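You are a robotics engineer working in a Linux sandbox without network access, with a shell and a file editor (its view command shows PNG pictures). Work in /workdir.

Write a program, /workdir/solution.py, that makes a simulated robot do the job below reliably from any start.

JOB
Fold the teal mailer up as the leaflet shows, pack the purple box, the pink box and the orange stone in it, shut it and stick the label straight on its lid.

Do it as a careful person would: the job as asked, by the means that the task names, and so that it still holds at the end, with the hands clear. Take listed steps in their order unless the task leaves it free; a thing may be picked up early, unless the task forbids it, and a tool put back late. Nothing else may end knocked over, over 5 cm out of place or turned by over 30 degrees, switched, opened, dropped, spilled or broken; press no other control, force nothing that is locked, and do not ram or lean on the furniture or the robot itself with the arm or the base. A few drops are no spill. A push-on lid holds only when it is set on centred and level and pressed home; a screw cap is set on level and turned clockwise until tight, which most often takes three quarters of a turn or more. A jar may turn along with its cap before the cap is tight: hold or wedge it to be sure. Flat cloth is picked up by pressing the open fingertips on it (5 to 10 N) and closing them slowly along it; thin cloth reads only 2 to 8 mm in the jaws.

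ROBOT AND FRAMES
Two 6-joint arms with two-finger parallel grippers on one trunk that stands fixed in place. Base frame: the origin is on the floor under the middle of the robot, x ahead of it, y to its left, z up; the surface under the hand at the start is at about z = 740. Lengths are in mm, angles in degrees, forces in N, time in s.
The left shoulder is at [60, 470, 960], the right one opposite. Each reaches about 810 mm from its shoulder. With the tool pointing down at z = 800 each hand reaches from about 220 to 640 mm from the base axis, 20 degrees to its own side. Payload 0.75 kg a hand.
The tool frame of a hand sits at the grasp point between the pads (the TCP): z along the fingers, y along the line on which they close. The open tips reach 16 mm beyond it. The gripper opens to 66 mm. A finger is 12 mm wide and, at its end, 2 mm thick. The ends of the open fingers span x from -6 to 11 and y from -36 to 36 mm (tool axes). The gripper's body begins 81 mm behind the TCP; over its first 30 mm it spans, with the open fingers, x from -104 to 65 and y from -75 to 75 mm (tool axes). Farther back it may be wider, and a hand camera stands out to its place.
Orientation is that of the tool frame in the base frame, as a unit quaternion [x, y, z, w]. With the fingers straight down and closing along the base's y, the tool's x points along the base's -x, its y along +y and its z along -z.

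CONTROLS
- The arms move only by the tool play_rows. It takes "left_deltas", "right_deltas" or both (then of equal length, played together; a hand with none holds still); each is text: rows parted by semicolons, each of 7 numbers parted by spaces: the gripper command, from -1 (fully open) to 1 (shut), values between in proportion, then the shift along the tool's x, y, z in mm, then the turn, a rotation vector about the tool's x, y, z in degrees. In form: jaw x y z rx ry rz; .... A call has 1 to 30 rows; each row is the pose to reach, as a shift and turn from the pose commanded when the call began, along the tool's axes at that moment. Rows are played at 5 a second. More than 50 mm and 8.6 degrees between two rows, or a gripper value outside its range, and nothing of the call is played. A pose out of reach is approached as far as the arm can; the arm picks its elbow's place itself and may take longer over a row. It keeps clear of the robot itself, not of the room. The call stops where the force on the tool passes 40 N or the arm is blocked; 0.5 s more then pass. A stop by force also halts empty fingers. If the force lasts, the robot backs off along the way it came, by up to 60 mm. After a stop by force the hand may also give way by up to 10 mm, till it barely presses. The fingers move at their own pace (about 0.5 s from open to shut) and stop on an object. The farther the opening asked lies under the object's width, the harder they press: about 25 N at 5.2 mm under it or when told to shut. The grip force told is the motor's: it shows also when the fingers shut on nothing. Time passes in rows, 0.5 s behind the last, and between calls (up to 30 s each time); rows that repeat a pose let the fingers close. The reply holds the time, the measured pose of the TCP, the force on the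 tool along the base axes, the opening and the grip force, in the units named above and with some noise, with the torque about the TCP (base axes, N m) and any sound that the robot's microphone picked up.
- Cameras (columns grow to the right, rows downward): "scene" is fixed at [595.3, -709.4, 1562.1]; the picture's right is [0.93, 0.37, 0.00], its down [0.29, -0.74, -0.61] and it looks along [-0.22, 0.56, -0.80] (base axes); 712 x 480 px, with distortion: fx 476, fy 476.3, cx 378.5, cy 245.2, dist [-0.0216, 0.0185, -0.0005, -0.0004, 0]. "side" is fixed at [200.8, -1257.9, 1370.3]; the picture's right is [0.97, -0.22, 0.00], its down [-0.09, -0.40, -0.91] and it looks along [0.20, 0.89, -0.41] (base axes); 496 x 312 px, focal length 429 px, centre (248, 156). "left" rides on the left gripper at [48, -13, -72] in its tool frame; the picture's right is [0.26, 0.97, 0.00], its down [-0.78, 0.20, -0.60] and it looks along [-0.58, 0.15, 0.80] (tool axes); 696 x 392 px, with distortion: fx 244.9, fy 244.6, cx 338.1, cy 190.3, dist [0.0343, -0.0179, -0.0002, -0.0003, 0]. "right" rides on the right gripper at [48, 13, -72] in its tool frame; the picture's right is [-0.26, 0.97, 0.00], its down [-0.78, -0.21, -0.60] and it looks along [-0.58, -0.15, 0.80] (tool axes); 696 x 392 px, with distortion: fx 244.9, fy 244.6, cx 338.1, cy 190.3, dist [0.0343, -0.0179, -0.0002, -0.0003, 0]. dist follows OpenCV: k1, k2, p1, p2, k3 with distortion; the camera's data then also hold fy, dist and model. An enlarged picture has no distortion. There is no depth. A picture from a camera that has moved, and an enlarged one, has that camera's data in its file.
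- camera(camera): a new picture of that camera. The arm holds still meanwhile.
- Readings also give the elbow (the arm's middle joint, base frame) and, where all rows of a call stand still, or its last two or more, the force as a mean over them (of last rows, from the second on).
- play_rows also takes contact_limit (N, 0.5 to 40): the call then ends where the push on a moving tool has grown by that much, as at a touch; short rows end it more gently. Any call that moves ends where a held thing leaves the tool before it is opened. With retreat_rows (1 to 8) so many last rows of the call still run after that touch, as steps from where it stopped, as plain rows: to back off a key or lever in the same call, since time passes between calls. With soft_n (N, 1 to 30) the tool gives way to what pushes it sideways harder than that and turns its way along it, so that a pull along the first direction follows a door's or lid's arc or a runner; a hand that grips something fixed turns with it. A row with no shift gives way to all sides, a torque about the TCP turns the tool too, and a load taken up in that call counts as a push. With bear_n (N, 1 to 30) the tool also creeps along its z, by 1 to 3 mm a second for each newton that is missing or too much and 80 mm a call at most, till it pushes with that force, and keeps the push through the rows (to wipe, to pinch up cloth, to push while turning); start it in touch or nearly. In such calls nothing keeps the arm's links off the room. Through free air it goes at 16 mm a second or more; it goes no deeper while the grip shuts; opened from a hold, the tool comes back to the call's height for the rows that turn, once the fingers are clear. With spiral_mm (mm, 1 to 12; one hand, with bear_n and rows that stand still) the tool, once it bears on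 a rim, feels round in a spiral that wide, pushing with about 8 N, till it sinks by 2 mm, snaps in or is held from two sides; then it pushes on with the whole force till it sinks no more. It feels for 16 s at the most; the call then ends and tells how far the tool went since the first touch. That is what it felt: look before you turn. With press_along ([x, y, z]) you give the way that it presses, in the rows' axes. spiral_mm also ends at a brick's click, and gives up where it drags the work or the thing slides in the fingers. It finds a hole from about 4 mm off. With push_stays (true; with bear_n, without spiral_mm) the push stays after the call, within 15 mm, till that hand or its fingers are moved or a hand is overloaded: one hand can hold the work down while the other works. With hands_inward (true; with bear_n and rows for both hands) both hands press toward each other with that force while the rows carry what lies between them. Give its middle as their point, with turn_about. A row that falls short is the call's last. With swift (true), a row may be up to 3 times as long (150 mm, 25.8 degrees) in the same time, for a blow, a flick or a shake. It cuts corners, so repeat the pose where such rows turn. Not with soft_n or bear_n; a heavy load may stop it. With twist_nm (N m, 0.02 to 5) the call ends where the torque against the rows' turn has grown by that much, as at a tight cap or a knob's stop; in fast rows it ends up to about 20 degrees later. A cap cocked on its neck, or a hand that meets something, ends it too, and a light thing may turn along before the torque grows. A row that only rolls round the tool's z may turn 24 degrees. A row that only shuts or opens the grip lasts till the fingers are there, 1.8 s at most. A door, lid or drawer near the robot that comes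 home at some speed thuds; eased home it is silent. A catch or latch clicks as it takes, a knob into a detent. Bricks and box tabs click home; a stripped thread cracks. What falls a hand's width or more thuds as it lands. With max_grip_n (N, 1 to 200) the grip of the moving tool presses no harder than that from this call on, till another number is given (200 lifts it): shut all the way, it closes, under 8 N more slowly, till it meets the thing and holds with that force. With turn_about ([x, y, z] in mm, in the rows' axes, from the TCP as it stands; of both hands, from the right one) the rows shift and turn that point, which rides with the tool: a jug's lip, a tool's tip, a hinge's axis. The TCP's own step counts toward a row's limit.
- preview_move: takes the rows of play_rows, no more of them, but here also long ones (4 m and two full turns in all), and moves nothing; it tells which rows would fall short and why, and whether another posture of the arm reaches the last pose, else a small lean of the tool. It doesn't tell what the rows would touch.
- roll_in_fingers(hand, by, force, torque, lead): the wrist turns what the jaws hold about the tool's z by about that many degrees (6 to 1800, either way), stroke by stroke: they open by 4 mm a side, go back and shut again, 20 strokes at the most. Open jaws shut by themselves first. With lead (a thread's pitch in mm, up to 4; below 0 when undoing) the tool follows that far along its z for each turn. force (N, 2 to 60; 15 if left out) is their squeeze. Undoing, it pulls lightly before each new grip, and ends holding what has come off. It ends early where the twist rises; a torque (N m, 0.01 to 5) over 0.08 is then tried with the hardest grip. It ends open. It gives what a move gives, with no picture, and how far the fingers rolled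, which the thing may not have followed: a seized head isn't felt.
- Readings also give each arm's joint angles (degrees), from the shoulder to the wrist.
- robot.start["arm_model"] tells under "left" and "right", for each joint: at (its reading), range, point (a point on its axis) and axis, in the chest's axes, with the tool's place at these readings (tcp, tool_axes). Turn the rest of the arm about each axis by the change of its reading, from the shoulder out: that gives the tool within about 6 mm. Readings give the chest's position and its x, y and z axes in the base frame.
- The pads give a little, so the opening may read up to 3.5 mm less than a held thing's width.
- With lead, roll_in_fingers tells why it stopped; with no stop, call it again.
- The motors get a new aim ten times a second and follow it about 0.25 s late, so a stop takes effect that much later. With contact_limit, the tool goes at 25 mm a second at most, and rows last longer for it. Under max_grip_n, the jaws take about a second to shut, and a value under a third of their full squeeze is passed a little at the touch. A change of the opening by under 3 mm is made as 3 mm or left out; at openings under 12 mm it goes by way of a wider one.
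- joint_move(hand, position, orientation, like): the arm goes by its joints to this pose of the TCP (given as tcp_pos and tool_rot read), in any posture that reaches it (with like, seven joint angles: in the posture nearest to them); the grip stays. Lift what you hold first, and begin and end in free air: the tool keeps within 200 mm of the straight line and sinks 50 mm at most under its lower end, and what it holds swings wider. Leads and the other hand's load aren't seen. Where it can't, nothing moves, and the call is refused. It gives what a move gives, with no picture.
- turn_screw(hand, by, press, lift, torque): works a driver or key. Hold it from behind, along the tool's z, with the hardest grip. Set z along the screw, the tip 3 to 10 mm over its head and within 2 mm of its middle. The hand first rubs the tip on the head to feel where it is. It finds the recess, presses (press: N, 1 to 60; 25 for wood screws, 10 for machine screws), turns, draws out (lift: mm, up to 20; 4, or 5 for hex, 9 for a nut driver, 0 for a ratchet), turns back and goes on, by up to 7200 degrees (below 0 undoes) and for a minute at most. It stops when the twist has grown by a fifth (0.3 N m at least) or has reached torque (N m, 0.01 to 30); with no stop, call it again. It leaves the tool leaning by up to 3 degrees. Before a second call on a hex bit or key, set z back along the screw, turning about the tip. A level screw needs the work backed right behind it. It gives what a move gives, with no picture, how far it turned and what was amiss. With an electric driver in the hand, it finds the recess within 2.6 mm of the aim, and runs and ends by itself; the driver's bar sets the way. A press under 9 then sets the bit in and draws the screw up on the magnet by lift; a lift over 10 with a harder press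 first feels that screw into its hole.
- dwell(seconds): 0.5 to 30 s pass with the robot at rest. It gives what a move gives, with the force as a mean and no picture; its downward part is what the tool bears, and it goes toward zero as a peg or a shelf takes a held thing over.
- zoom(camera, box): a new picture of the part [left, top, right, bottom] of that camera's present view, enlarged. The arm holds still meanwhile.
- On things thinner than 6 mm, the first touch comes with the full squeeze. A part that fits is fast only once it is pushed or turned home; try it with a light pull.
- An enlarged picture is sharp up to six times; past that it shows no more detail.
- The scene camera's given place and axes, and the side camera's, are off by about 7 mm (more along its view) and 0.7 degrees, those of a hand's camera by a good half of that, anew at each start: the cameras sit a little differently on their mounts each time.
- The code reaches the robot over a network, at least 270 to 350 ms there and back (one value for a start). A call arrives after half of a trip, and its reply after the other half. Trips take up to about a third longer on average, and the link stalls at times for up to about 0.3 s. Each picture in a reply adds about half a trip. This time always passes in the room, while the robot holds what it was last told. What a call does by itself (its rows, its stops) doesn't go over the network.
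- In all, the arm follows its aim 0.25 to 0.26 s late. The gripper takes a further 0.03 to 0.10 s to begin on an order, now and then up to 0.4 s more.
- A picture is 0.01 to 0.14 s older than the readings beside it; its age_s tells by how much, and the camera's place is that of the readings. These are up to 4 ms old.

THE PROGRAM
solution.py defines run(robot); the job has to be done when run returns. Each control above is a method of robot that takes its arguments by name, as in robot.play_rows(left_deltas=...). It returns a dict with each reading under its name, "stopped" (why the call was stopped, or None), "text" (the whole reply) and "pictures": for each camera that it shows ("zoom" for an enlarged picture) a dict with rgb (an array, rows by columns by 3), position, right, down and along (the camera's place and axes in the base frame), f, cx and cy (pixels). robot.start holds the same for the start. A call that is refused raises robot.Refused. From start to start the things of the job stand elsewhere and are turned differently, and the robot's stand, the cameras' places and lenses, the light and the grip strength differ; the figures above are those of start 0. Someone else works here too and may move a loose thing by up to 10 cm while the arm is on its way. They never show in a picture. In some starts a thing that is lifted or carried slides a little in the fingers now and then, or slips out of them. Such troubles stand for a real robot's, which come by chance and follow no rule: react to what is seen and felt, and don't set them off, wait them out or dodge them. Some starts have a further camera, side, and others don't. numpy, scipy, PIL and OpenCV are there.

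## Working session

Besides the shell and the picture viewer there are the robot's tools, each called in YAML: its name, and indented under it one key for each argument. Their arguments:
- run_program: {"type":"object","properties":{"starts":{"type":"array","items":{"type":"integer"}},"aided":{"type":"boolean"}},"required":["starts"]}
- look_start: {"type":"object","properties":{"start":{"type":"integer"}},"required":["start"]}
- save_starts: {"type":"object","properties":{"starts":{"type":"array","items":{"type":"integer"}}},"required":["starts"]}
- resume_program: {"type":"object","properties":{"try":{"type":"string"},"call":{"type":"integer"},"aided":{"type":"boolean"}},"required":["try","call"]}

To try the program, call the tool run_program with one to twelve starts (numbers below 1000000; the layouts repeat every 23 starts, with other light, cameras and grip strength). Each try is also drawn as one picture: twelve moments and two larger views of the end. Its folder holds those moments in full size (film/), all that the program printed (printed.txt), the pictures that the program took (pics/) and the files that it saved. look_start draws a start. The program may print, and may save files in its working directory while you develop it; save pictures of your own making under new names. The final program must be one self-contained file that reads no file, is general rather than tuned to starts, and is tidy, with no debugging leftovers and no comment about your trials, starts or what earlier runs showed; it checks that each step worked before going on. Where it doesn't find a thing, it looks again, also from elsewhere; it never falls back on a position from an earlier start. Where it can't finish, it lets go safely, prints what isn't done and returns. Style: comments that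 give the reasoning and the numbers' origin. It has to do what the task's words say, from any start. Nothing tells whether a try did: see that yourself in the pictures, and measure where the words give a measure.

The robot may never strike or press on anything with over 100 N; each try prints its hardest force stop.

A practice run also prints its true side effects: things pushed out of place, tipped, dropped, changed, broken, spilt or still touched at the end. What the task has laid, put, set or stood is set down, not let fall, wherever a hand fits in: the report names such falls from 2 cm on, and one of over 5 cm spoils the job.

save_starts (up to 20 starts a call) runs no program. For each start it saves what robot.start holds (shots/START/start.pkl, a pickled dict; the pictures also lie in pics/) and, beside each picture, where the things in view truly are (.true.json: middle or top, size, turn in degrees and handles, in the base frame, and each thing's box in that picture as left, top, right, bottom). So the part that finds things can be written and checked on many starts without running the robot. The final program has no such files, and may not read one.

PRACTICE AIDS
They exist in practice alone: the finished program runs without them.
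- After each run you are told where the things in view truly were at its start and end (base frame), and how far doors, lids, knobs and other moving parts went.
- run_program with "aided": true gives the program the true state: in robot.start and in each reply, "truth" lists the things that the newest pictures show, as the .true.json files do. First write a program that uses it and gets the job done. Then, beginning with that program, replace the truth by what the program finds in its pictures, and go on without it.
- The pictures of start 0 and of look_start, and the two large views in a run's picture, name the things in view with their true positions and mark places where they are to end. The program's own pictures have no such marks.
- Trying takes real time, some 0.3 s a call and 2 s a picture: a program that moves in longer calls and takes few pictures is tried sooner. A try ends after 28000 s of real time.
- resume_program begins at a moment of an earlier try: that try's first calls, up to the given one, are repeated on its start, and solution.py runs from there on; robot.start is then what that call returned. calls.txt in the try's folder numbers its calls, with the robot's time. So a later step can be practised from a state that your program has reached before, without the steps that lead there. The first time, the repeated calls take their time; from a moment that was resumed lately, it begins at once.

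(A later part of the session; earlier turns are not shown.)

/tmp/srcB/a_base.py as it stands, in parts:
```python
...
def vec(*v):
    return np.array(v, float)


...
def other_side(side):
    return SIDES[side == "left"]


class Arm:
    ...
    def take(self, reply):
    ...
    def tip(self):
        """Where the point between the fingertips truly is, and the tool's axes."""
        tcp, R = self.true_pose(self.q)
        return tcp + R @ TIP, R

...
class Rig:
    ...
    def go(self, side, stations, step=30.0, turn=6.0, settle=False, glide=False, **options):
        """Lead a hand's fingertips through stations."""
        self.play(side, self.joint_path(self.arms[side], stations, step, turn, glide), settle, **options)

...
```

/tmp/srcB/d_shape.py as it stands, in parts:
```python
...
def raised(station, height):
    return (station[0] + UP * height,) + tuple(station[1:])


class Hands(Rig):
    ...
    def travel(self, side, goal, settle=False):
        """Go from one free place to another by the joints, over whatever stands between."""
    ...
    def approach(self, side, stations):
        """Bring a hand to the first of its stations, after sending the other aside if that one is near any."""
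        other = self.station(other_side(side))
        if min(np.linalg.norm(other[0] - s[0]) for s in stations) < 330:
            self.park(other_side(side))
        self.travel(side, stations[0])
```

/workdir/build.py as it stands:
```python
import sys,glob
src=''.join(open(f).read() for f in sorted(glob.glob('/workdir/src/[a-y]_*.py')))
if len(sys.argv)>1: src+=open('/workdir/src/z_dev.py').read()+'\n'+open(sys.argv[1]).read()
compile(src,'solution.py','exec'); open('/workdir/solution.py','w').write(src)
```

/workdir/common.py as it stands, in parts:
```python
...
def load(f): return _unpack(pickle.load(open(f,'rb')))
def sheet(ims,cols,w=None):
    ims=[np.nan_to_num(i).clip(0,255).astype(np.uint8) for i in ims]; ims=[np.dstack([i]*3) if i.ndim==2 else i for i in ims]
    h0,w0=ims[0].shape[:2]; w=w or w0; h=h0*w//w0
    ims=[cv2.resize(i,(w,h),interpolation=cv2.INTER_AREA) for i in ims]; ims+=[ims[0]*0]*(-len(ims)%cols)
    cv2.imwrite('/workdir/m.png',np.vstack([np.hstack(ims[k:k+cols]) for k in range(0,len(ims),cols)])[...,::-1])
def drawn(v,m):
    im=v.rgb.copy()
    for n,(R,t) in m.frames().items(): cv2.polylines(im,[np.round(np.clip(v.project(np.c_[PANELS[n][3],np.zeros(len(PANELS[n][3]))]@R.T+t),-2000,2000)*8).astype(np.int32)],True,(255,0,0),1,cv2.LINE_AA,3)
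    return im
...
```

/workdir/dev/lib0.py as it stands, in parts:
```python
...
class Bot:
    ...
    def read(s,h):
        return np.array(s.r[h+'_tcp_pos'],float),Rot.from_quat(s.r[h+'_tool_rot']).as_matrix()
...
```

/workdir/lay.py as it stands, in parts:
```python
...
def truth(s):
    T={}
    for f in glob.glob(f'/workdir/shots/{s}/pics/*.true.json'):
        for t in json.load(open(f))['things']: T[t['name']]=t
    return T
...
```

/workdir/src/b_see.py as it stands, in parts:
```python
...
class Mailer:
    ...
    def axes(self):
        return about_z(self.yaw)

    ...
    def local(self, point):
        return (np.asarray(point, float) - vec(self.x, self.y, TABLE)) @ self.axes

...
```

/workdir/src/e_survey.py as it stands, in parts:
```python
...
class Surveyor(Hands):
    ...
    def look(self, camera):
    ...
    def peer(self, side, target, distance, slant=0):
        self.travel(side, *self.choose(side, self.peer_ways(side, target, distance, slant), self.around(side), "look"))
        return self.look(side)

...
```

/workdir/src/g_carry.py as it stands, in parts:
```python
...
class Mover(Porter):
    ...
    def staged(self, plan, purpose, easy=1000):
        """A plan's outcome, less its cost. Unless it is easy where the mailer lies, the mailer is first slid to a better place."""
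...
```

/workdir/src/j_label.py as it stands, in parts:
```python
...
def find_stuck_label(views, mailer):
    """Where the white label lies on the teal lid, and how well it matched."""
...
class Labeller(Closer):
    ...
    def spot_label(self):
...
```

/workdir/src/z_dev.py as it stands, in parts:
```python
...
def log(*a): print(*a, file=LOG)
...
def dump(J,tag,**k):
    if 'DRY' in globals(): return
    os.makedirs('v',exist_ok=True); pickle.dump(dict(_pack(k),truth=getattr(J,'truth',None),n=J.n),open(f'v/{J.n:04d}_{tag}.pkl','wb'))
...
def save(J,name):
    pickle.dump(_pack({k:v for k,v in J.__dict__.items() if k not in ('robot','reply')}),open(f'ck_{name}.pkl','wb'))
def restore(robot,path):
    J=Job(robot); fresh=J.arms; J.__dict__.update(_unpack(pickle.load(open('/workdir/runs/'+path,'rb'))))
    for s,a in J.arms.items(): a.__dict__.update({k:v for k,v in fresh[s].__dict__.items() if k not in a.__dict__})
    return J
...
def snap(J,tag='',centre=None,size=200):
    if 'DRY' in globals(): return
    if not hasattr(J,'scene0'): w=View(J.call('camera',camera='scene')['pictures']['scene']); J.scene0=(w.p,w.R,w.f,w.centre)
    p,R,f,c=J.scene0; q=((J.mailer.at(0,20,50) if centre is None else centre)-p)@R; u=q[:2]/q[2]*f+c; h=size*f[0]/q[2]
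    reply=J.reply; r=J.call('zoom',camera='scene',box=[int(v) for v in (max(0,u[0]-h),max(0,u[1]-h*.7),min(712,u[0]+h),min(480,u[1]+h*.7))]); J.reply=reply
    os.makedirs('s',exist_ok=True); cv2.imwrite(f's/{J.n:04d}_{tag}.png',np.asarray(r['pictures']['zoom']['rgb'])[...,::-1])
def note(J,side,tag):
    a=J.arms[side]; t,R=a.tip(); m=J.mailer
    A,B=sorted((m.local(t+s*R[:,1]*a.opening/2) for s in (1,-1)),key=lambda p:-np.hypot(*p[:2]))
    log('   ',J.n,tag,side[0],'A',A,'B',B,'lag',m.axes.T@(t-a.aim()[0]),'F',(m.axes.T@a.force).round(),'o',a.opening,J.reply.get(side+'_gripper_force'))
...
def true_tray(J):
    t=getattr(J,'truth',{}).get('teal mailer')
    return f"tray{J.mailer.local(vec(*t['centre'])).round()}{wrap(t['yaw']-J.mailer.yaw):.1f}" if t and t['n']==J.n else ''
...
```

resume_program:
  try: "115_start0"
  call: 478
  aided: true

```text
start 0: the program ran to its end; ended at 1568 s after 122 calls; force stops 0; side effects: none; picture: runs/116_start0/film.png
truly, at the start (base frame, mm): teal mailer middle [381.0, 49.0, 741.0], turned -98.0 degrees; purple box middle [580.0, 199.0, 748.0], turned 20.0 degrees; teal mailer inside top [385.0, 48.0, 743.0], turned -98.0 degrees; pink box middle [355.0, -234.0, 748.0], turned 34.0 degrees; orange stone middle [581.0, -182.0, 749.0], turned 150.0 degrees; label middle [453.0, -355.0, 815.0], turned -90.0 degrees; teal mailer front wall middle [301.0, 59.0, 741.0], turned to -0.0 degrees (shut 90.0, open 0.0); teal mailer left front ear middle [316.0, 171.0, 741.0], turned to -0.0 degrees (shut 90.0, open 0.0); teal mailer left outer wall middle [397.0, 170.0, 741.0], turned to -0.0 degrees (shut 90.0, open 0.0); teal mailer back wall middle [462.0, 38.0, 741.0], turned to -0.0 degrees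 (shut 90.0, open 0.0); teal mailer right front ear middle [287.0, -53.0, 741.0], turned to -0.0 degrees (shut 90.0, open 0.0); teal mailer right outer wall middle [365.0, -73.0, 741.0], turned to -0.0 degrees (shut 90.0, open 0.0); teal mailer left wall top middle [401.0, 202.0, 741.0], turned to 0.0 degrees (shut 90.0, open 0.0); teal mailer left back ear middle [475.0, 150.0, 741.0], turned to 0.0 degrees (shut 90.0, open 0.0); teal mailer right inner wall middle [357.0, -136.0, 741.0], turned to 0.0 degrees (shut 90.0, open 0.0); teal mailer right wall top middle [361.0, -105.0, 741.0], turned to 0.0 degrees (shut 90.0, open 0.0)
truly, at the end (base frame, mm): teal mailer middle [375.0, 34.0, 741.0], turned -89.0 degrees; purple box middle [382.0, 34.0, 768.0], turned 92.0 degrees; teal mailer inside top [379.0, 34.0, 743.0], turned -89.0 degrees; pink box middle [379.0, -2.0, 751.0], turned -180.0 degrees; orange stone middle [376.0, 63.0, 752.0], turned 93.0 degrees; label middle [386.0, 19.0, 799.0], turned -91.0 degrees; label feeder middle [490.0, -355.0, 777.0], turned -90.0 degrees; teal mailer left wall top middle [373.0, 124.0, 799.0], turned to 91.0 degrees (shut 90.0, open 0.0); teal mailer left front ear middle [343.0, 124.0, 769.0], turned to 89.4 degrees (shut 90.0, open 0.0); teal mailer left outer wall middle [373.0, 128.0, 771.0], turned to 89.5 degrees (shut 90.0, open 0.0); teal mailer left lid wing middle [374.0, 116.0, 776.0], turned to 89.1 degrees (shut 90.0, open 0.0); teal mailer left inner wall middle [373.0, 120.0, 771.0], turned to 88.3 degrees (shut 90.0, open 0.0); teal mailer right wall top middle [376.0, -56.0, 800.0], turned to 89.9 degrees (shut 90.0, open 0.0); teal mailer right outer wall middle [376.0, -59.0, 771.0], turned to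 89.5 degrees (shut 90.0, open 0.0); teal mailer right inner wall middle [376.0, -52.0, 771.0], turned to 89.4 degrees (shut 90.0, open 0.0); teal mailer right lid wing middle [377.0, -48.0, 776.0], turned to 89.9 degrees (shut 90.0, open 0.0)
truly, parts that move: teal mailer front wall turns from 90 (shut) to 0 (open) degrees: -0 at the start, -0 to 89.5 on the way, 89.3 at the end; teal mailer left front ear turns from 90 (shut) to 0 (open) degrees: -0 at the start, -0 to 89.4 on the way, 89.4 at the end; teal mailer left outer wall turns from 90 (shut) to 0 (open) degrees: -0 at the start, -0 to 89.5 on the way, 89.5 at the end; teal mailer back wall turns from 90 (shut) to 0 (open) degrees: -0 at the start, -0 to 91.3 on the way, 91.1 at the end; teal mailer right front ear turns from 90 (shut) to 0 (open) degrees: -0 at the start, -0 to -0 on the way, -0 at the end; teal mailer right outer wall turns from 90 (shut) to 0 (open) degrees: -0 at the start, -0 to 89.8 on the way, 89.5 at the end; teal mailer left wall top turns from 90 (shut) to 0 (open) degrees: 0 at the start, 0 to 91 on the way, 91 at the end; teal mailer left back ear turns from 90 (shut) to 0 (open) degrees: 0 at the start, 0 to 0 on the way, 0 at the end
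```

```bash
cd /workdir && ./L 5 380 | grep -v '^         tray' | cut -c1-150
```

```text
/workdir/runs/116_start0
STEP 19 @478 shutting the lid t=1274 cpu=1
    478 plan shut the lid 21l
  ! 485 stopped in row 30 (left hand): the held thing left the tool; the commanded pose is now the measured one None 
  ! 489 stopped in row 3 (left hand): the held thing left the tool; the commanded pose is now the measured one None 
    504 loc (387,32,-90) d1 e(2.6,-7.3,-0.4) 604:0.79 606:0.80 li96/91 fl89/88 feL83/89
STEP 20 @504 laying the label on the lid t=0 cpu=2
    507 label [ 1. -2.  0.] (array([ -3.4, -11.4,  -3. ]), np.float64(-1.0))
    507 plan bring the label 25r
    509 lay_label6 r A [436.6  79.   92. ] B [435.6  22.1  59.2] lag [-0.4 -1.   0.4] F [-1. -2.  2.] o 65.7 0.0
    511 lay_label7 r A [435.8  40.9  89.8] B [435.8  40.9  89.8] lag [-0.7 -5.4 -4.3] F [0. 0. 1.] o 0.0 25.0
    513 lay_label8 r A [436.6  45.2 119.5] B [436.6  45.2 119.5] lag [ 0.1 -1.   0.4] F [-1.  0. -3.] o 0.0 25.3
    515 lay_label9 r A [437.1  46.8 185. ] B [437.1  46.8 185. ] lag [0.7 0.6 0.9] F [-1.  1. -3.] o 0.0 24.7
    519 lay_label13 r A [ 56.6 -24.8  85.9] B [ 56.6 -24.8  85.9] lag [-0.4  0.   1.2] F [ 3. -2.  3.] o 0.0 25.2
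    522 lay_label14 r A [ 56.  -24.6  75.9] B [ 56.  -24.6  75.9] lag [-1.   0.2  1.1] F [ 4. -2.  2.] o 0.0 25.5
    stuck [12.9 10.  60.6] -1.0 0.55
    526 lay_label22 r A [ 56.2 -24.5  85.3] B [ 56.2 -24.5  85.3] lag [-0.9  0.4  0.6] F [-3.  1. -4.] o 0.0 25.5
    528 lay_label13 r A [ 63.4 -32.3  86.1] B [ 63.4 -32.3  86.1] lag [0.7 1.7 1.3] F [-4.  2. -4.] o 0.0 25.5
    531 lay_label14 r A [ 62.7 -33.6  77.2] B [ 62.7 -33.6  77.2] lag [0.1 0.5 2.4] F [ 5. -2.  3.] o 0.0 25.0
    stuck [20.   1.5 60.6] 0.5 0.55
    535 lay_label22 r A [ 62.6 -33.5  84.6] B [ 62.6 -33.5  84.6] lag [-0.1  0.5 -0.1] F [-3.  3. -5.] o 0.0 24.7
    537 lay_label13 r A [ 61.2 -34.8  85.1] B [ 61.2 -34.8  85.1] lag [0.9 1.1 0.3] F [ 3. -2.  1.] o 0.0 25.2
    540 lay_label14 r A [ 59.8 -35.   76.2] B [ 59.8 -35.   76.2] lag [-0.6  0.9  1.4] F [ 3. -2.  5.] o 0.0 24.8
    stuck [16.5 -1.  60.6] 0.0 0.57
    547 lay_label25 r A [ 59.5 -36.8  71.4] B [ 59.5 -30.5  79. ] lag [-0.9  2.3  0.4] F [ 1. -1.  1.] o 9.9 0.1
    549 lay_label26 r A [ 79.8 -63.6  94.2] B [ 79.8 -57.3 101.8] lag [-0.8  1.8  1. ] F [-4.  3. -3.] o 9.9 0.1
STEP 21 @553 pressing the label on t=1431 cpu=5
    557 loc (375,29,-90) d12 e(1.0,-7.5,-1.0) 482:0.64 li92/91 feL83/89
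    560 smooth9 l A [17.1  0.1 59.8] B [17.1  0.1 59.8] lag [ 7.3  6.1 17.2] F [-1.  0. 17.] o 0.0 19.7
    561 smooth10 l A [18.5  1.2 67.6] B [18.5  1.2 67.6] lag [ 0.5  1.2 -1. ] F [ 1.  1. -4.] o 0.0 19.3
    562 smooth9 l A [-4.2 -0.5 59.6] B [-4.2 -0.5 59.6] lag [ 6.9  5.7 15.9] F [-0. -1. 16.] o 0.0 19.5
    563 smooth10 l A [-2.5  1.8 69.2] B [-2.5  1.8 69.2] lag [0.5 1.8 0.6] F [ 1.  1. -4.] o 0.0 19.8
    564 smooth9 l A [37.3 -0.9 60.3] B [37.3 -0.9 60.3] lag [ 6.6  5.1 18.7] F [-3. -1. 18.] o 0.0 19.4
    565 smooth10 l A [40.   0.5 70.1] B [40.   0.5 70.1] lag [1.  0.5 1.5] F [ 0.  1. -3.] o 0.0 19.5
    566 smooth9 l A [-23.9  -0.8  59.4] B [-23.9  -0.8  59.4] lag [ 7.   5.4 14.8] F [ 3.  3. 17.] o 0.0 20.0
    567 smooth10 l A [-23.4  -0.5  69.2] B [-23.4  -0.5  69.2] lag [-0.4 -0.6  0.6] F [ 0. -0. -3.] o 0.0 19.4
    568 smooth9 l A [55.6 -1.4 60.2] B [55.6 -1.4 60.2] lag [ 4.9  4.5 19.7] F [-3. -0. 18.] o 0.0 19.8
    569 smooth10 l A [59.3 -1.1 69.3] B [59.3 -1.1 69.3] lag [ 0.3 -1.1  0.7] F [ 1.  1. -3.] o 0.0 19.4
    570 smooth9 l A [ 14.4 -34.4  57.7] B [ 14.4 -34.4  57.7] lag [ 4.8  4.3 14. ] F [-3. -1. 17.] o 0.0 19.8
    571 smooth10 l A [ 18.1 -34.1  68.3] B [ 18.1 -34.1  68.3] lag [ 0.1 -1.1 -0.3] F [ 0. -0. -3.] o 0.0 19.4
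    572 smooth9 l A [17.2 32.  61.4] B [17.2 32.  61.4] lag [ 7.1  5.4 20. ] F [-2. -1. 16.] o 0.0 19.5
    573 smooth10 l A [18.2 34.4 68.7] B [18.2 34.4 68.7] lag [0.3 1.4 0.1] F [ 0.  1. -2.] o 0.0 19.9
    574 smooth9 l A [ -4.8 -32.   58. ] B [ -4.8 -32.   58. ] lag [ 6.4  6.7 13.3] F [ 3.  3. 17.] o 0.0 19.4
    575 smooth10 l A [ -3.5 -31.8  68.4] B [ -3.5 -31.8  68.4] lag [-0.4  1.2 -0.2] F [ 0. -0. -3.] o 0.0 19.4
    576 smooth9 l A [-5.1 32.  61.2] B [-5.1 32.  61.2] lag [ 5.7  5.5 18.7] F [-0. -0. 21.] o 0.0 19.4
    577 smooth10 l A [-2.5 34.2 69.1] B [-2.5 34.2 69.1] lag [0.5 1.3 0.5] F [ 1.  0. -3.] o 0.0 19.0
    578 smooth9 l A [ 38.7 -32.6  58.4] B [ 38.7 -32.6  58.4] lag [ 8.1  6.  15.8] F [ 3.  3. 16.] o 0.0 19.3
    579 smooth10 l A [ 39.3 -32.7  69.3] B [ 39.3 -32.7  69.3] lag [0.3 0.3 0.7] F [ 2.  2. -3.] o 0.0 19.8
    580 smooth9 l A [37.4 32.  61.5] B [37.4 32.  61.5] lag [ 6.4  5.3 21.1] F [-0. -0. 20.] o 0.0 19.4
    581 smooth10 l A [39.7 35.1 69.5] B [39.7 35.1 69.5] lag [0.7 2.1 0.9] F [ 2.  2. -4.] o 0.0 19.4
    582 smooth9 l A [-25.2 -34.   57.6] B [-25.2 -34.   57.6] lag [ 5.8  4.8 12. ] F [ 2.  3. 14.] o 0.0 19.7
    583 smooth10 l A [-22.3 -33.2  68.8] B [-22.3 -33.2  68.8] lag [ 0.7 -0.2  0.2] F [ 1.  1. -3.] o 0.0 19.6
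    584 smooth9 l A [-23.8  32.6  61.3] B [-23.8  32.6  61.3] lag [ 6.9  6.2 17.9] F [-2. -1. 17.] o 0.0 19.6
    585 smooth10 l A [-23.1  32.9  69.7] B [-23.1  32.9  69.7] lag [-0.1 -0.1  1.1] F [ 1.  0. -3.] o 0.0 19.5
    586 smooth9 l A [ 58.3 -33.5  59. ] B [ 58.3 -33.5  59. ] lag [ 7.9  5.1 17.5] F [-1.  0. 14.] o 0.0 19.6
    587 smooth10 l A [ 59.2 -32.8  69. ] B [ 59.2 -32.8  69. ] lag [0.2 0.2 0.4] F [ 1.  0. -3.] o 0.0 18.9
    588 smooth9 l A [57.9 33.  61.3] B [57.9 33.  61.3] lag [ 6.9  6.2 22. ] F [ 0.  0. 18.] o 0.0 20.1
    589 smooth10 l A [58.4 35.1 69.2] B [58.4 35.1 69.2] lag [-0.6  2.1  0.6] F [ 3.  3. -2.] o 0.0 19.5
    590 smooth11 l A [ 58.2  35.6 129.8] B [ 58.2  35.6 129.8] lag [-0.8  2.6 -0.8] F [ 2.  2. -2.] o 0.0 19.6
    594 loc (376,27,-90) d2 e(1.1,-6.9,-0.9) 519:0.66 519:0.66 feL83/89
    stuck [13.5 10.  60.6] -1.5 0.69
END 22 @596
```

```bash
cd /workdir && grep -A1 "lay_label" runs/116_start0/log.txt | grep -o "^ *[0-9]* lay_label[0-9]*\|tray[^ ]*\( *[-0-9.]*\)*\][-0-9.]*" | paste - - | tail -12; cat > /tmp/t.py <<'EOF'
exec(open('common.py').read())
import glob
ims=[]
for f in sorted(glob.glob('runs/116_start0/v/*stuck*')):
    d=load(f); ims.append(drawn(d['views'][0],d['mailer']))
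sheet(ims,2,900)
EOF
python3 /tmp/t.py
```

```text
    513 lay_label8	tray[-7. -3.  1.]0.4
    515 lay_label9	tray[-7. -3.  1.]0.4
    519 lay_label13	tray[-7. -3.  1.]0.4
    522 lay_label14	tray[-7. -3.  1.]0.4
    526 lay_label22	tray[-7. -3.  1.]0.4
    528 lay_label13	tray[  1. -12.   1.]1.4
    531 lay_label14	tray[ -0. -12.   1.]1.4
    535 lay_label22	tray[ -0. -13.   1.]1.4
    537 lay_label13	tray[ -2. -14.   1.]0.4
    540 lay_label14	tray[ -3. -13.   1.]1.4
    547 lay_label25	tray[ -4. -13.   1.]1.4
    549 lay_label26	tray[ -4. -13.   1.]1.4
```

View /workdir/m.png

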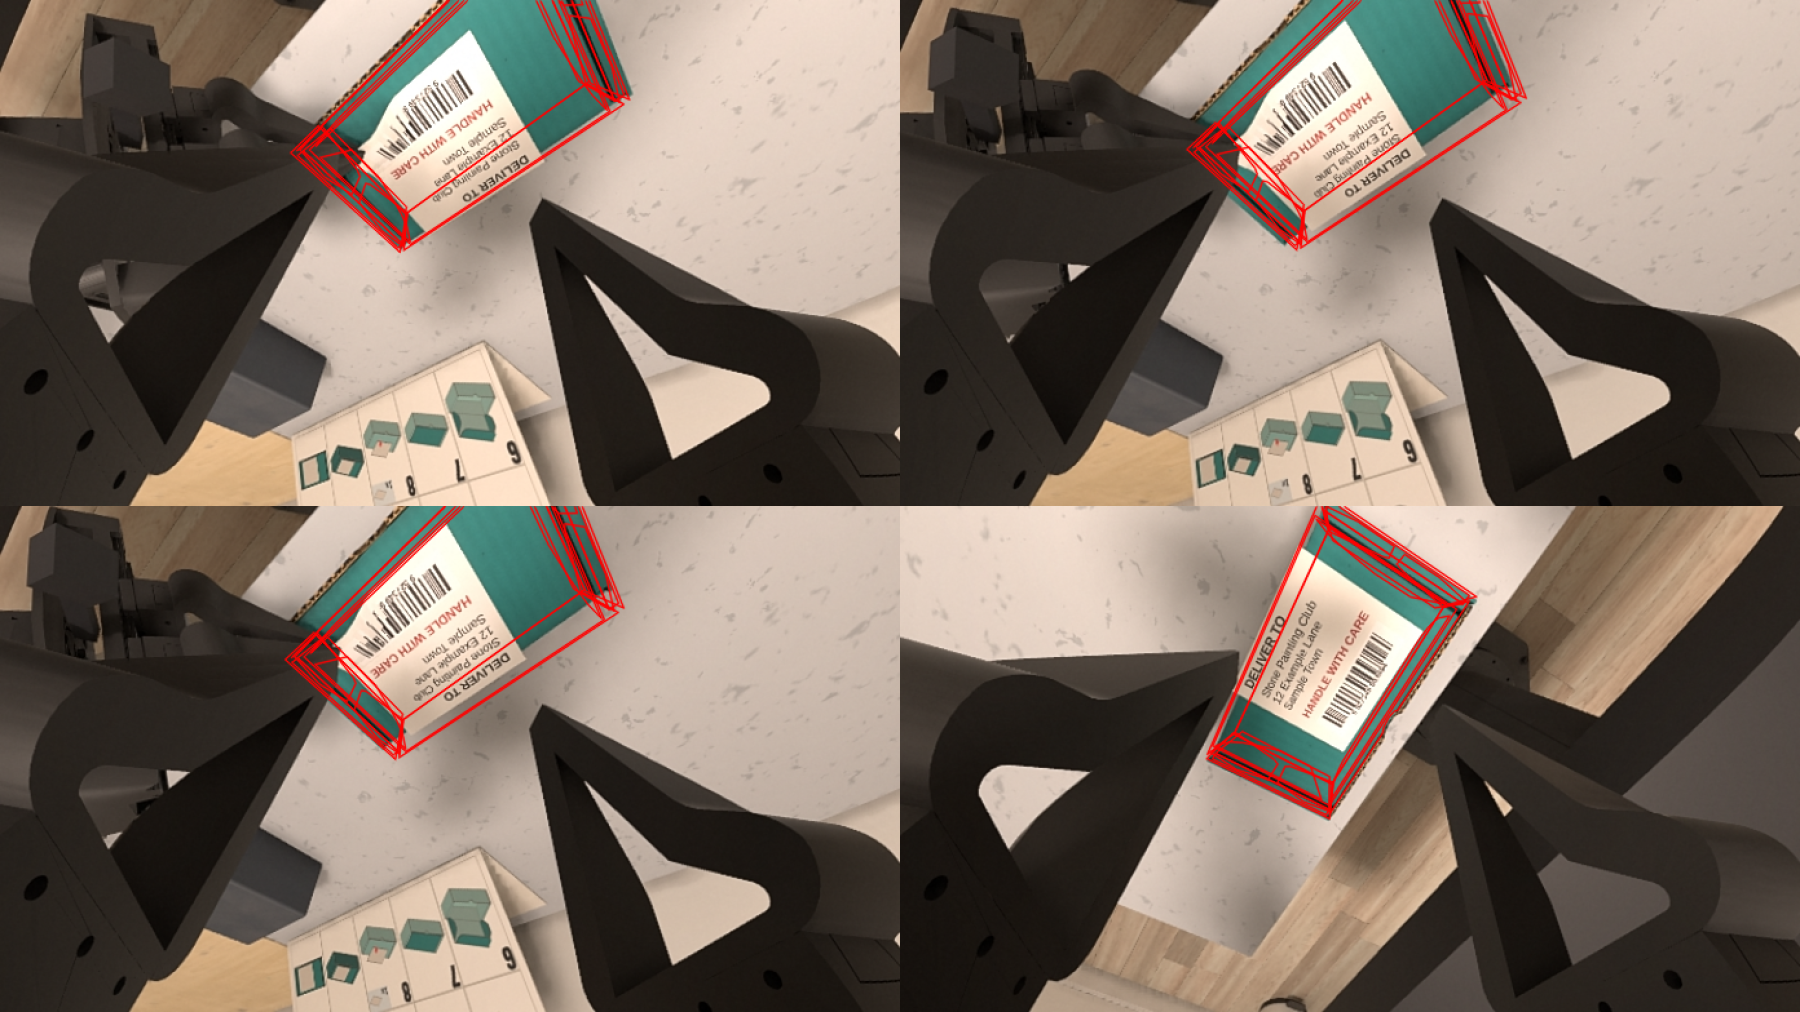

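```bash
cd /workdir && cat > x.py <<'EOF'
def run(robot):
    global JOB; J=JOB=self=restore(robot,'116_start0/ck_20.pkl')
    for s,a in J.arms.items(): a.take(robot.start)
    self.spot_label()
    side, stations, tack = self.staged(self.plan_label, "bring the label")
    _, at, grip, up, over, laid, _ = stations
    log('axes',self.mailer.axes.T@grip[1],self.mailer.axes.T@laid[1])
    helper = other_side(side)
    self.approach(side, stations)
    self.go(side, [at], step=8, settle=True)
    self.go(side, [grip] * 4, step=5, glide=True, max_grip_n=200); note(J,side,'grip')
    os.makedirs('s',exist_ok=True)
    def pic(cam,tag):
        v=self.look(cam); cv2.imwrite(f's/{J.n:04d}_{tag}.png',v.rgb[...,::-1]); dump(J,tag,views=[v],mailer=J.mailer,tip=J.arms[side].tip()); return v
    pic(side,'grip')
    self.go(side, [raised(grip, 25)], step=3)
    self.go(side, [up], step=8); pic(side,'up')
    shift=self.mailer.axes@vec(5,-10,0)
    laid=(laid[0]+shift,)+laid[1:]
    self.travel(side, raised(laid,100))
    self.peer(helper, tack[1][0], 220, 25)
    save(J,'h'); log('HOVER',J.n)
    for h in (70,50,35,22,12,5,0):
        self.go(side,[raised(laid,h)],step=8,settle=True)
        v=pic(helper,f'h{h}'); l,sc=find_stuck_label([v],J.mailer); log(h,true_tray(J),J.mailer.local(vec(*J.truth['label']['centre'])))
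        if h<60:
            self.go(side,[(raised(laid,h)[0]+self.mailer.axes@vec(-8,0,0),)+laid[1:]],step=4,settle=True)
            v=self.look(helper); l,sc=find_stuck_label([v],J.mailer); log('  moved',true_tray(J),J.mailer.local(vec(*J.truth['label']['centre'])))
EOF
python3 build.py x.py
```

```text
(no output)
```

resume_program:
  try: "116_start0"
  call: 504
  aided: true

```text
start 0: the program ran to its end; ended at 1411 s after 47 calls; force stops 0; side effects: parcel label is still touched; picture: runs/117_start0/film.png
truly, at the start (base frame, mm): teal mailer middle [381.0, 49.0, 741.0], turned -98.0 degrees; purple box middle [580.0, 199.0, 748.0], turned 20.0 degrees; teal mailer inside top [385.0, 48.0, 743.0], turned -98.0 degrees; pink box middle [355.0, -234.0, 748.0], turned 34.0 degrees; orange stone middle [581.0, -182.0, 749.0], turned 150.0 degrees; label middle [453.0, -355.0, 815.0], turned -90.0 degrees; teal mailer front wall middle [301.0, 59.0, 741.0], turned to -0.0 degrees (shut 90.0, open 0.0); teal mailer left front ear middle [316.0, 171.0, 741.0], turned to -0.0 degrees (shut 90.0, open 0.0); teal mailer left outer wall middle [397.0, 170.0, 741.0], turned to -0.0 degrees (shut 90.0, open 0.0); teal mailer back wall middle [462.0, 38.0, 741.0], turned to -0.0 degrees (shut 90.0, open 0.0); teal mailer right front ear middle [287.0, -53.0, 741.0], turned to -0.0 degrees (shut 90.0, open 0.0); teal mailer right outer wall middle [365.0, -73.0, 741.0], turned to -0.0 degrees (shut 90.0, open 0.0); teal mailer left wall top middle [401.0, 202.0, 741.0], turned to 0.0 degrees (shut 90.0, open 0.0); teal mailer left back ear middle [475.0, 150.0, 741.0], turned to 0.0 degrees (shut 90.0, open 0.0); teal mailer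 right inner wall middle [357.0, -136.0, 741.0], turned to 0.0 degrees (shut 90.0, open 0.0); teal mailer right wall top middle [361.0, -105.0, 741.0], turned to 0.0 degrees (shut 90.0, open 0.0)
truly, at the end (base frame, mm): purple box middle [392.0, 39.0, 768.0], turned 92.0 degrees; orange stone middle [386.0, 67.0, 752.0], turned 93.0 degrees; label middle [363.0, 39.0, 814.0], turned -68.0 degrees; teal mailer right wall top middle [385.0, -51.0, 800.0], turned to 89.9 degrees (shut 90.0, open 0.0); teal mailer right lid wing middle [386.0, -43.0, 776.0], turned to 90.0 degrees (shut 90.0, open 0.0); teal mailer right inner wall middle [385.0, -47.0, 771.0], turned to 89.3 degrees (shut 90.0, open 0.0); teal mailer right outer wall middle [385.0, -55.0, 771.0], turned to 89.5 degrees (shut 90.0, open 0.0); teal mailer lid middle [385.0, 39.0, 798.0], turned to 91.0 degrees (shut 90.0, open 0.0); teal mailer tuck flap middle [334.0, 39.0, 770.0], turned to 88.5 degrees (shut 90.0, open 0.0); teal mailer front wall middle [331.0, 39.0, 770.0], turned to 89.3 degrees (shut 90.0, open 0.0); teal mailer back wall middle [436.0, 39.0, 771.0], turned to 91.1 degrees (shut 90.0, open 0.0); teal mailer left wall top middle [384.0, 129.0, 799.0], turned to 91.0 degrees (shut 90.0, open 0.0); teal mailer left lid wing middle [385.0, 121.0, 776.0], turned to 89.1 degrees (shut 90.0, open 0.0); teal mailer left inner wall middle [384.0, 125.0, 771.0], turned to 88.3 degrees (shut 90.0, open 0.0); teal mailer left outer wall middle [384.0, 132.0, 771.0], turned to 89.5 degrees (shut 90.0, open 0.0); label feeder middle [490.0, -355.0, 777.0], turned -90.0 degrees
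truly, parts that move: teal mailer front wall turns from 90 (shut) to 0 (open) degrees: -0 at the start, -0 to 89.5 on the way, 89.3 at the end; teal mailer left front ear turns from 90 (shut) to 0 (open) degrees: -0 at the start, -0 to -0 on the way, -0 at the end; teal mailer left outer wall turns from 90 (shut) to 0 (open) degrees: -0 at the start, -0 to 89.5 on the way, 89.5 at the end; teal mailer back wall turns from 90 (shut) to 0 (open) degrees: -0 at the start, -0 to 91.3 on the way, 91.1 at the end; teal mailer right front ear turns from 90 (shut) to 0 (open) degrees: -0 at the start, -0 to -0 on the way, -0 at the end; teal mailer right outer wall turns from 90 (shut) to 0 (open) degrees: -0 at the start, -0 to 89.8 on the way, 89.5 at the end; teal mailer left wall top turns from 90 (shut) to 0 (open) degrees: 0 at the start, 0 to 91 on the way, 91 at the end; teal mailer left back ear turns from 90 (shut) to 0 (open) degrees: 0 at the start, 0 to 0 on the way, 0 at the end
```

```bash
cd /workdir && ./L 3 640
```

```text
/workdir/runs/117_start0
    507 label [ 1. -1.  0.] (array([ -3.4, -10.9,  -3. ]), np.float64(-1.0))
    507 plan bring the label 25r
axes [[-0.9  0.  -0.5]
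 [-0.2  0.9  0.4]
 [ 0.4  0.5 -0.7]] [[-0.9  0.  -0.5]
 [-0.4  0.6  0.7]
 [ 0.3  0.8 -0.6]]
    510 grip r A [435.1  41.1  90.5] B [435.1  41.1  90.5] lag [-0.9 -5.2 -3.6] F [ 1.  1. -0.] o 0.0 25.1
HOVER 518
    stuck [ 19.7 -36.5  60.6] 24.5 0.25
70 tray[-7. -3.  1.]0.4 [ -1.1 -33.6 129. ]
    stuck [ 15.8 -38.   60.6] 25.5 0.3
50 tray[-7. -3.  1.]0.4 [ -0.1 -31.6 111. ]
    stuck [  9.8 -38.6  60.6] 26.0 0.33
  moved tray[-7. -3.  1.]0.4 [ -6.1 -31.6 108. ]
    stuck [  8.7 -36.6  60.6] 28.5 0.38
35 tray[-7. -3.  1.]0.4 [ -0.1 -30.6  97. ]
    stuck [  5.7 -32.6  60.6] 28.5 0.37
  moved tray[-7. -3.  1.]0.4 [ -8.1 -30.7  96. ]
    stuck [  5.7 -30.1  60.6] 28.5 0.43
22 tray[-7. -3.  1.]0.4 [ -2.1 -28.6  87. ]
    stuck [  3.2 -26.6  60.6] 32.5 0.46
  moved tray[-7. -3.  1.]0.4 [ -8.1 -25.7  87. ]
    stuck [  5.2 -26.1  60.6] 28.5 0.51
12 tray[-7. -3.  1.]0.4 [ -1.1 -26.6  80. ]
    stuck [  1.2 -23.6  60.6] 32.5 0.5
  moved tray[-7. -3.  1.]0.4 [ -8.2 -23.7  80. ]
    stuck [  6.1 -21.6  60.6] 24.5 0.58
5 tray[-7. -3.  1.]0.4 [  0.8 -22.6  76. ]
    stuck [ -2.4 -21.6  60.6] 26.0 0.51
  moved tray[-7. -3.  1.]0.4 [ -8.2 -22.7  76. ]
    stuck [  4.1 -21.1  60.6] 22.5 0.59
0 tray[-7. -3.  1.]0.4 [ -0.2 -23.6  74. ]
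    stuck [ -3.9 -21.1  60.6] 22.5 0.52
  moved tray[-7. -3.  1.]0.4 [ -7.2 -23.6  74. ]
```

View /workdir/m.png

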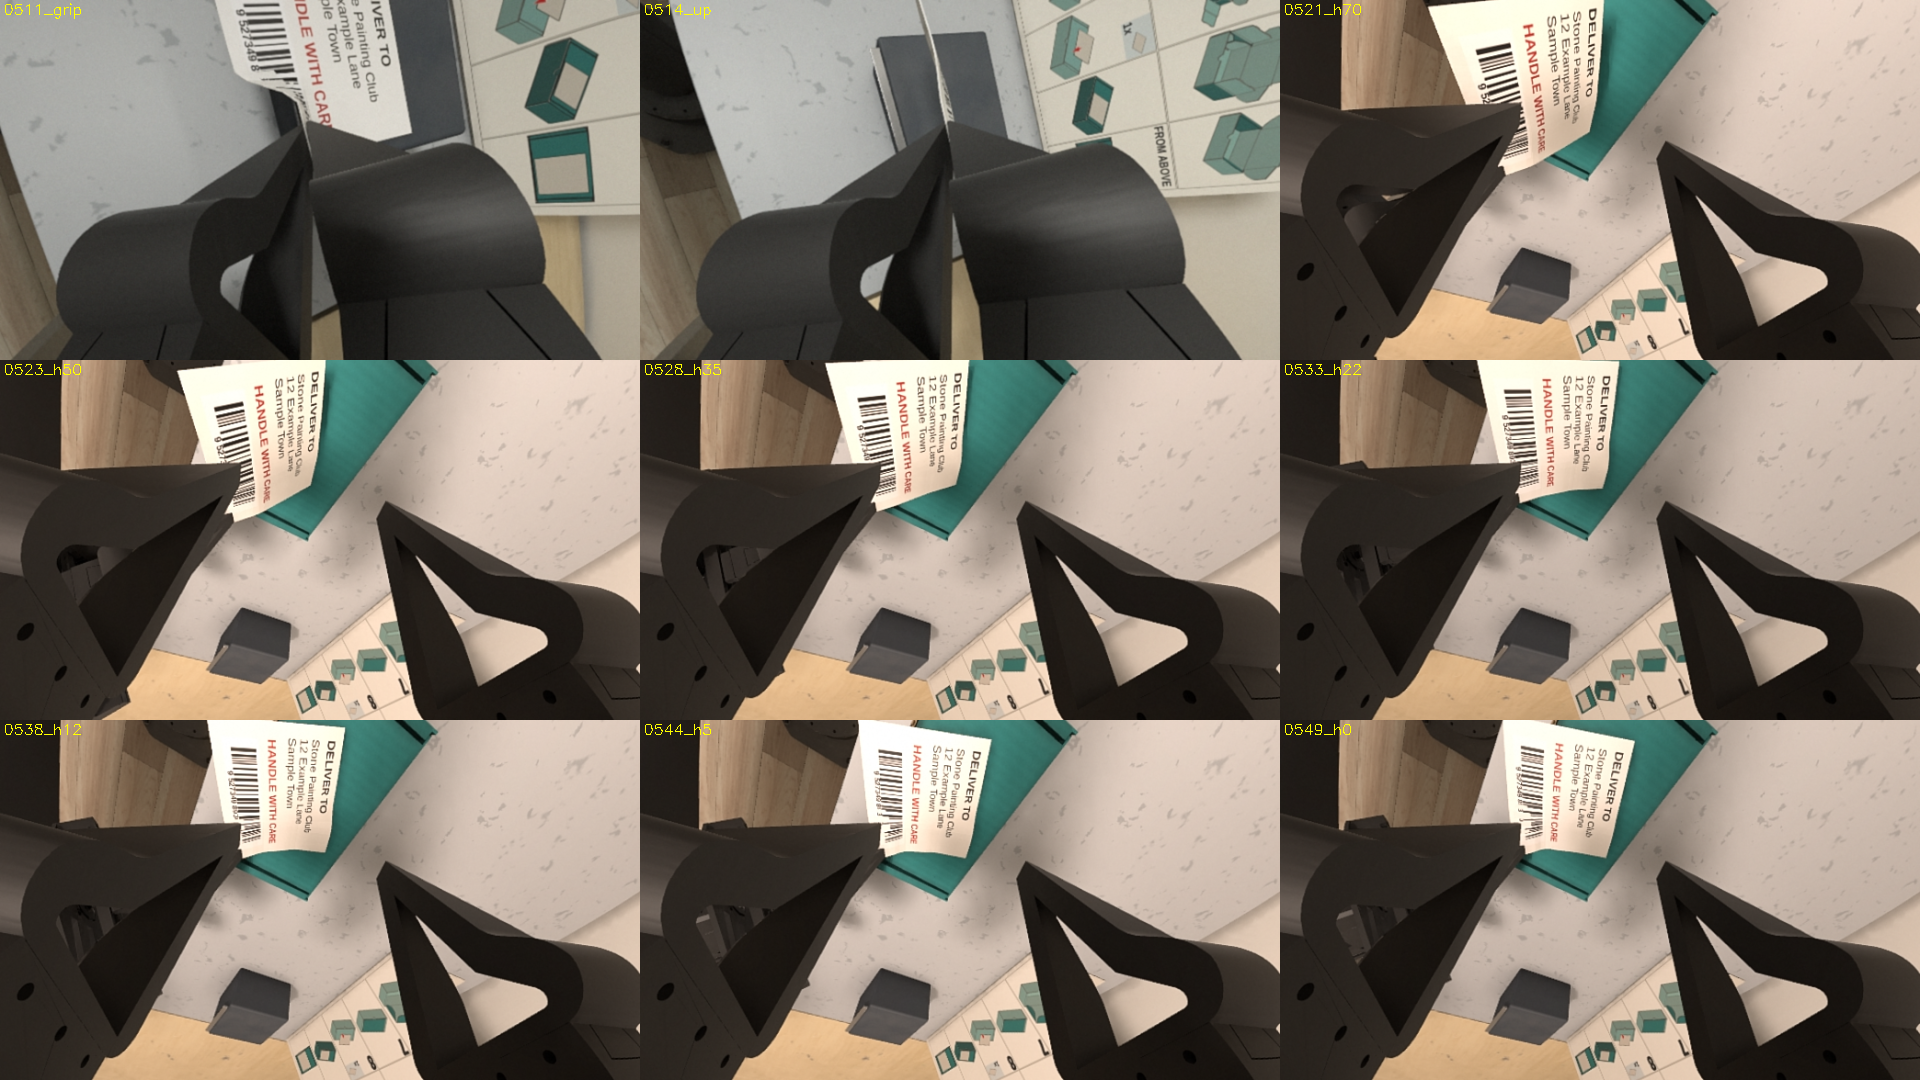

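```bash
cd /workdir && cat > /tmp/t.py <<'EOF'
exec(open('common.py').read())
import glob
for f in sorted(glob.glob('runs/117_start0/v/*'))[:6]+sorted(glob.glob('runs/116_start0/v/*stuck*')):
    d=pickle.load(open(f,'rb')); t=d['truth']['label']; print(f[-18:],{k:v for k,v in t.items() if k not in('name','box')},d.get('tip',[0])[0])
EOF
python3 /tmp/t.py; sed -n '508,520p' runs/117_start0/calls.txt | cut -c1-260; echo; sed -n '508,521p' runs/116_start0/calls.txt | cut -c1-200; grep -n "^LABEL\|^FEED" -A1 src/b_things.py
```

```text
t0/v/0511_grip.pkl {'centre': [453.0, -355.0, 829.0], 'size': [100.0, 92.0, 0.0], 'yaw': -89.0, 'tilt': 0, 'foot_top_z': [814.0, 843.0], 'n': 511} [ 424.8 -403.6  830.5]
art0/v/0514_up.pkl {'centre': [451.0, -355.0, 892.0], 'size': [100.0, 92.0, 0.0], 'yaw': -86.0, 'tilt': 66, 'foot_top_z': [849.0, 935.0], 'n': 514} [ 430.4 -406.6  925.3]
rt0/v/0521_h70.pkl {'centre': [353.0, 33.0, 869.0], 'size': [100.0, 92.0, 0.0], 'yaw': -62.0, 'tilt': 48, 'foot_top_z': [825.0, 913.0], 'n': 521} [351.7 -30.3 884. ]
0/v/0521_stuck.pkl {'centre': [353.0, 33.0, 869.0], 'size': [100.0, 92.0, 0.0], 'yaw': -62.0, 'tilt': 48, 'foot_top_z': [825.0, 913.0], 'n': 521} 0
rt0/v/0523_h50.pkl {'centre': [355.0, 32.0, 851.0], 'size': [100.0, 92.0, 0.0], 'yaw': -62.0, 'tilt': 47, 'foot_top_z': [807.0, 894.0], 'n': 523} [351.8 -30.1 865.4]
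0/v/0523_stuck.pkl {'centre': [355.0, 32.0, 851.0], 'size': [100.0, 92.0, 0.0], 'yaw': -62.0, 'tilt': 47, 'foot_top_z': [807.0, 894.0], 'n': 523} 0
0/v/0525_stuck.pkl {'centre': [396.0, 24.0, 809.0], 'size': [100.0, 92.0, 0.0], 'yaw': -91.0, 'tilt': 2, 'foot_top_z': [798.0, 820.0], 'n': 525} 0
0/v/0534_stuck.pkl {'centre': [387.0, 18.0, 811.0], 'size': [100.0, 92.0, 0.0], 'yaw': -90.0, 'tilt': 0, 'foot_top_z': [801.0, 822.0], 'n': 534} 0
0/v/0543_stuck.pkl {'centre': [385.0, 20.0, 810.0], 'size': [100.0, 92.0, 0.0], 'yaw': -91.0, 'tilt': 1, 'foot_top_z': [799.0, 820.0], 'n': 543} 0
0/v/0596_stuck.pkl {'centre': [386.0, 19.0, 799.0], 'size': [100.0, 92.0, 0.0], 'yaw': -91.0, 'tilt': 3, 'foot_top_z': [797.0, 802.0], 'n': 596} 0
508 1347.5 s play_rows
509 1349.6 s play_rows
510 1353.8 s play_rows
511 1354.2 s camera
512 1357.0 s play_rows
513 1359.7 s play_rows
514 1360.0 s camera
515 1367.1 s play_rows
516 1372.3 s play_rows
517 1377.7 s play_rows
518 1378.0 s camera
519 1379.9 s play_rows
520 1380.9 s play_rows

508 1348.5 s play_rows
509 1350.5 s play_rows
510 1350.9 s zoom
511 1355.3 s play_rows
512 1355.7 s zoom
513 1358.5 s play_rows
514 1358.8 s zoom
515 1361.7 s play_rows
516 1362.0 s zoom
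517 1369.1 s play_rows
518 1374.3 s play_rows
519 1376.5 s play_rows
520 1376.8 s zoom
521 1378.5 s play_rows
7:LABEL = vec(100, 92)
8:FEED = TABLE + 75        # the height at which the feeder offers the label
9-WHOLE_TABLE = ((150, -750), (800, 650))
```

```bash
cd /workdir && python3 - <<'EOF'
s=open('x.py').read()
s=s.replace("""    self.peer(helper, tack[1][0], 220, 25)
""","""    self.go(side,[raised(laid,45)],step=8); snap(J,'low'); log(J.truth['label']['yaw'])
    self.peer(helper, tack[1][0], 260, 25)
""").replace("(70,50,35,22,12,5,0)","(45,35,25,17,10,5,0)").replace("J.mailer.local(vec(*J.truth['label']['centre'])))","J.mailer.local(vec(*J.truth['label']['centre'])),J.truth['label']['yaw'],J.truth['label']['foot_top_z'],J.mailer.local(J.arms[side].tip()[0]))")
open('x.py','w').write(s)
EOF
python3 build.py x.py
```

```text
(no output)
```

resume_program:
  try: "116_start0"
  call: 504
  aided: true

```text
start 0: the program ran to its end; ended at 1417 s after 54 calls; force stops 0; side effects: parcel label is still touched; picture: runs/118_start0/film.png
truly, at the start (base frame, mm): teal mailer middle [381.0, 49.0, 741.0], turned -98.0 degrees; purple box middle [580.0, 199.0, 748.0], turned 20.0 degrees; teal mailer inside top [385.0, 48.0, 743.0], turned -98.0 degrees; pink box middle [355.0, -234.0, 748.0], turned 34.0 degrees; orange stone middle [581.0, -182.0, 749.0], turned 150.0 degrees; label middle [453.0, -355.0, 815.0], turned -90.0 degrees; teal mailer front wall middle [301.0, 59.0, 741.0], turned to -0.0 degrees (shut 90.0, open 0.0); teal mailer left front ear middle [316.0, 171.0, 741.0], turned to -0.0 degrees (shut 90.0, open 0.0); teal mailer left outer wall middle [397.0, 170.0, 741.0], turned to -0.0 degrees (shut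 90.0, open 0.0); teal mailer back wall middle [462.0, 38.0, 741.0], turned to -0.0 degrees (shut 90.0, open 0.0); teal mailer right front ear middle [287.0, -53.0, 741.0], turned to -0.0 degrees (shut 90.0, open 0.0); teal mailer right outer wall middle [365.0, -73.0, 741.0], turned to -0.0 degrees (shut 90.0, open 0.0); teal mailer left wall top middle [401.0, 202.0, 741.0], turned to 0.0 degrees (shut 90.0, open 0.0); teal mailer left back ear middle [475.0, 150.0, 741.0], turned to 0.0 degrees (shut 90.0, open 0.0); teal mailer right inner wall middle [357.0, -136.0, 741.0], turned to 0.0 degrees (shut 90.0, open 0.0); teal mailer right wall top middle [361.0, -105.0, 741.0], turned to 0.0 degrees (shut 90.0, open 0.0)
truly, at the end (base frame, mm): teal mailer middle [386.0, 46.0, 741.0], turned -90.0 degrees; label middle [390.0, 24.0, 808.0], turned -92.0 degrees; teal mailer right wall top middle [387.0, -44.0, 800.0], turned to 89.9 degrees (shut 90.0, open 0.0); teal mailer right lid wing middle [388.0, -36.0, 776.0], turned to 89.9 degrees (shut 90.0, open 0.0); teal mailer right inner wall middle [387.0, -40.0, 771.0], turned to 89.3 degrees (shut 90.0, open 0.0); teal mailer right outer wall middle [387.0, -47.0, 771.0], turned to 89.5 degrees (shut 90.0, open 0.0); teal mailer lid middle [387.0, 46.0, 797.0], turned to 91.5 degrees (shut 90.0, open 0.0); teal mailer front wall middle [334.0, 46.0, 770.0], turned to 89.3 degrees (shut 90.0, open 0.0); teal mailer tuck flap middle [337.0, 46.0, 769.0], turned to 88.0 degrees (shut 90.0, open 0.0); teal mailer back wall middle [438.0, 47.0, 771.0], turned to 91.1 degrees (shut 90.0, open 0.0); teal mailer left lid wing middle [387.0, 129.0, 776.0], turned to 89.1 degrees (shut 90.0, open 0.0); teal mailer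 left wall top middle [386.0, 137.0, 799.0], turned to 91.0 degrees (shut 90.0, open 0.0); teal mailer left front ear middle [356.0, 137.0, 769.0], turned to 89.4 degrees (shut 90.0, open 0.0); teal mailer left inner wall middle [386.0, 133.0, 771.0], turned to 88.3 degrees (shut 90.0, open 0.0); teal mailer left outer wall middle [386.0, 140.0, 771.0], turned to 89.5 degrees (shut 90.0, open 0.0); label feeder middle [490.0, -355.0, 777.0], turned -90.0 degrees
truly, parts that move: teal mailer front wall turns from 90 (shut) to 0 (open) degrees: -0 at the start, -0 to 89.3 on the way, 89.3 at the end; teal mailer left front ear turns from 90 (shut) to 0 (open) degrees: -0 at the start, -0 to 89.4 on the way, 89.4 at the end; teal mailer left outer wall turns from 90 (shut) to 0 (open) degrees: -0 at the start, -0 to 89.5 on the way, 89.5 at the end; teal mailer back wall turns from 90 (shut) to 0 (open) degrees: -0 at the start, -0 to 91.3 on the way, 91.1 at the end; teal mailer right front ear turns from 90 (shut) to 0 (open) degrees: -0 at the start, -0 to -0 on the way, -0 at the end; teal mailer right outer wall turns from 90 (shut) to 0 (open) degrees: -0 at the start, -0 to 89.5 on the way, 89.5 at the end; teal mailer left wall top turns from 90 (shut) to 0 (open) degrees: 0 at the start, 0 to 91 on the way, 91 at the end; teal mailer left back ear turns from 90 (shut) to 0 (open) degrees: 0 at the start, 0 to 0 on the way, 0 at the end
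```

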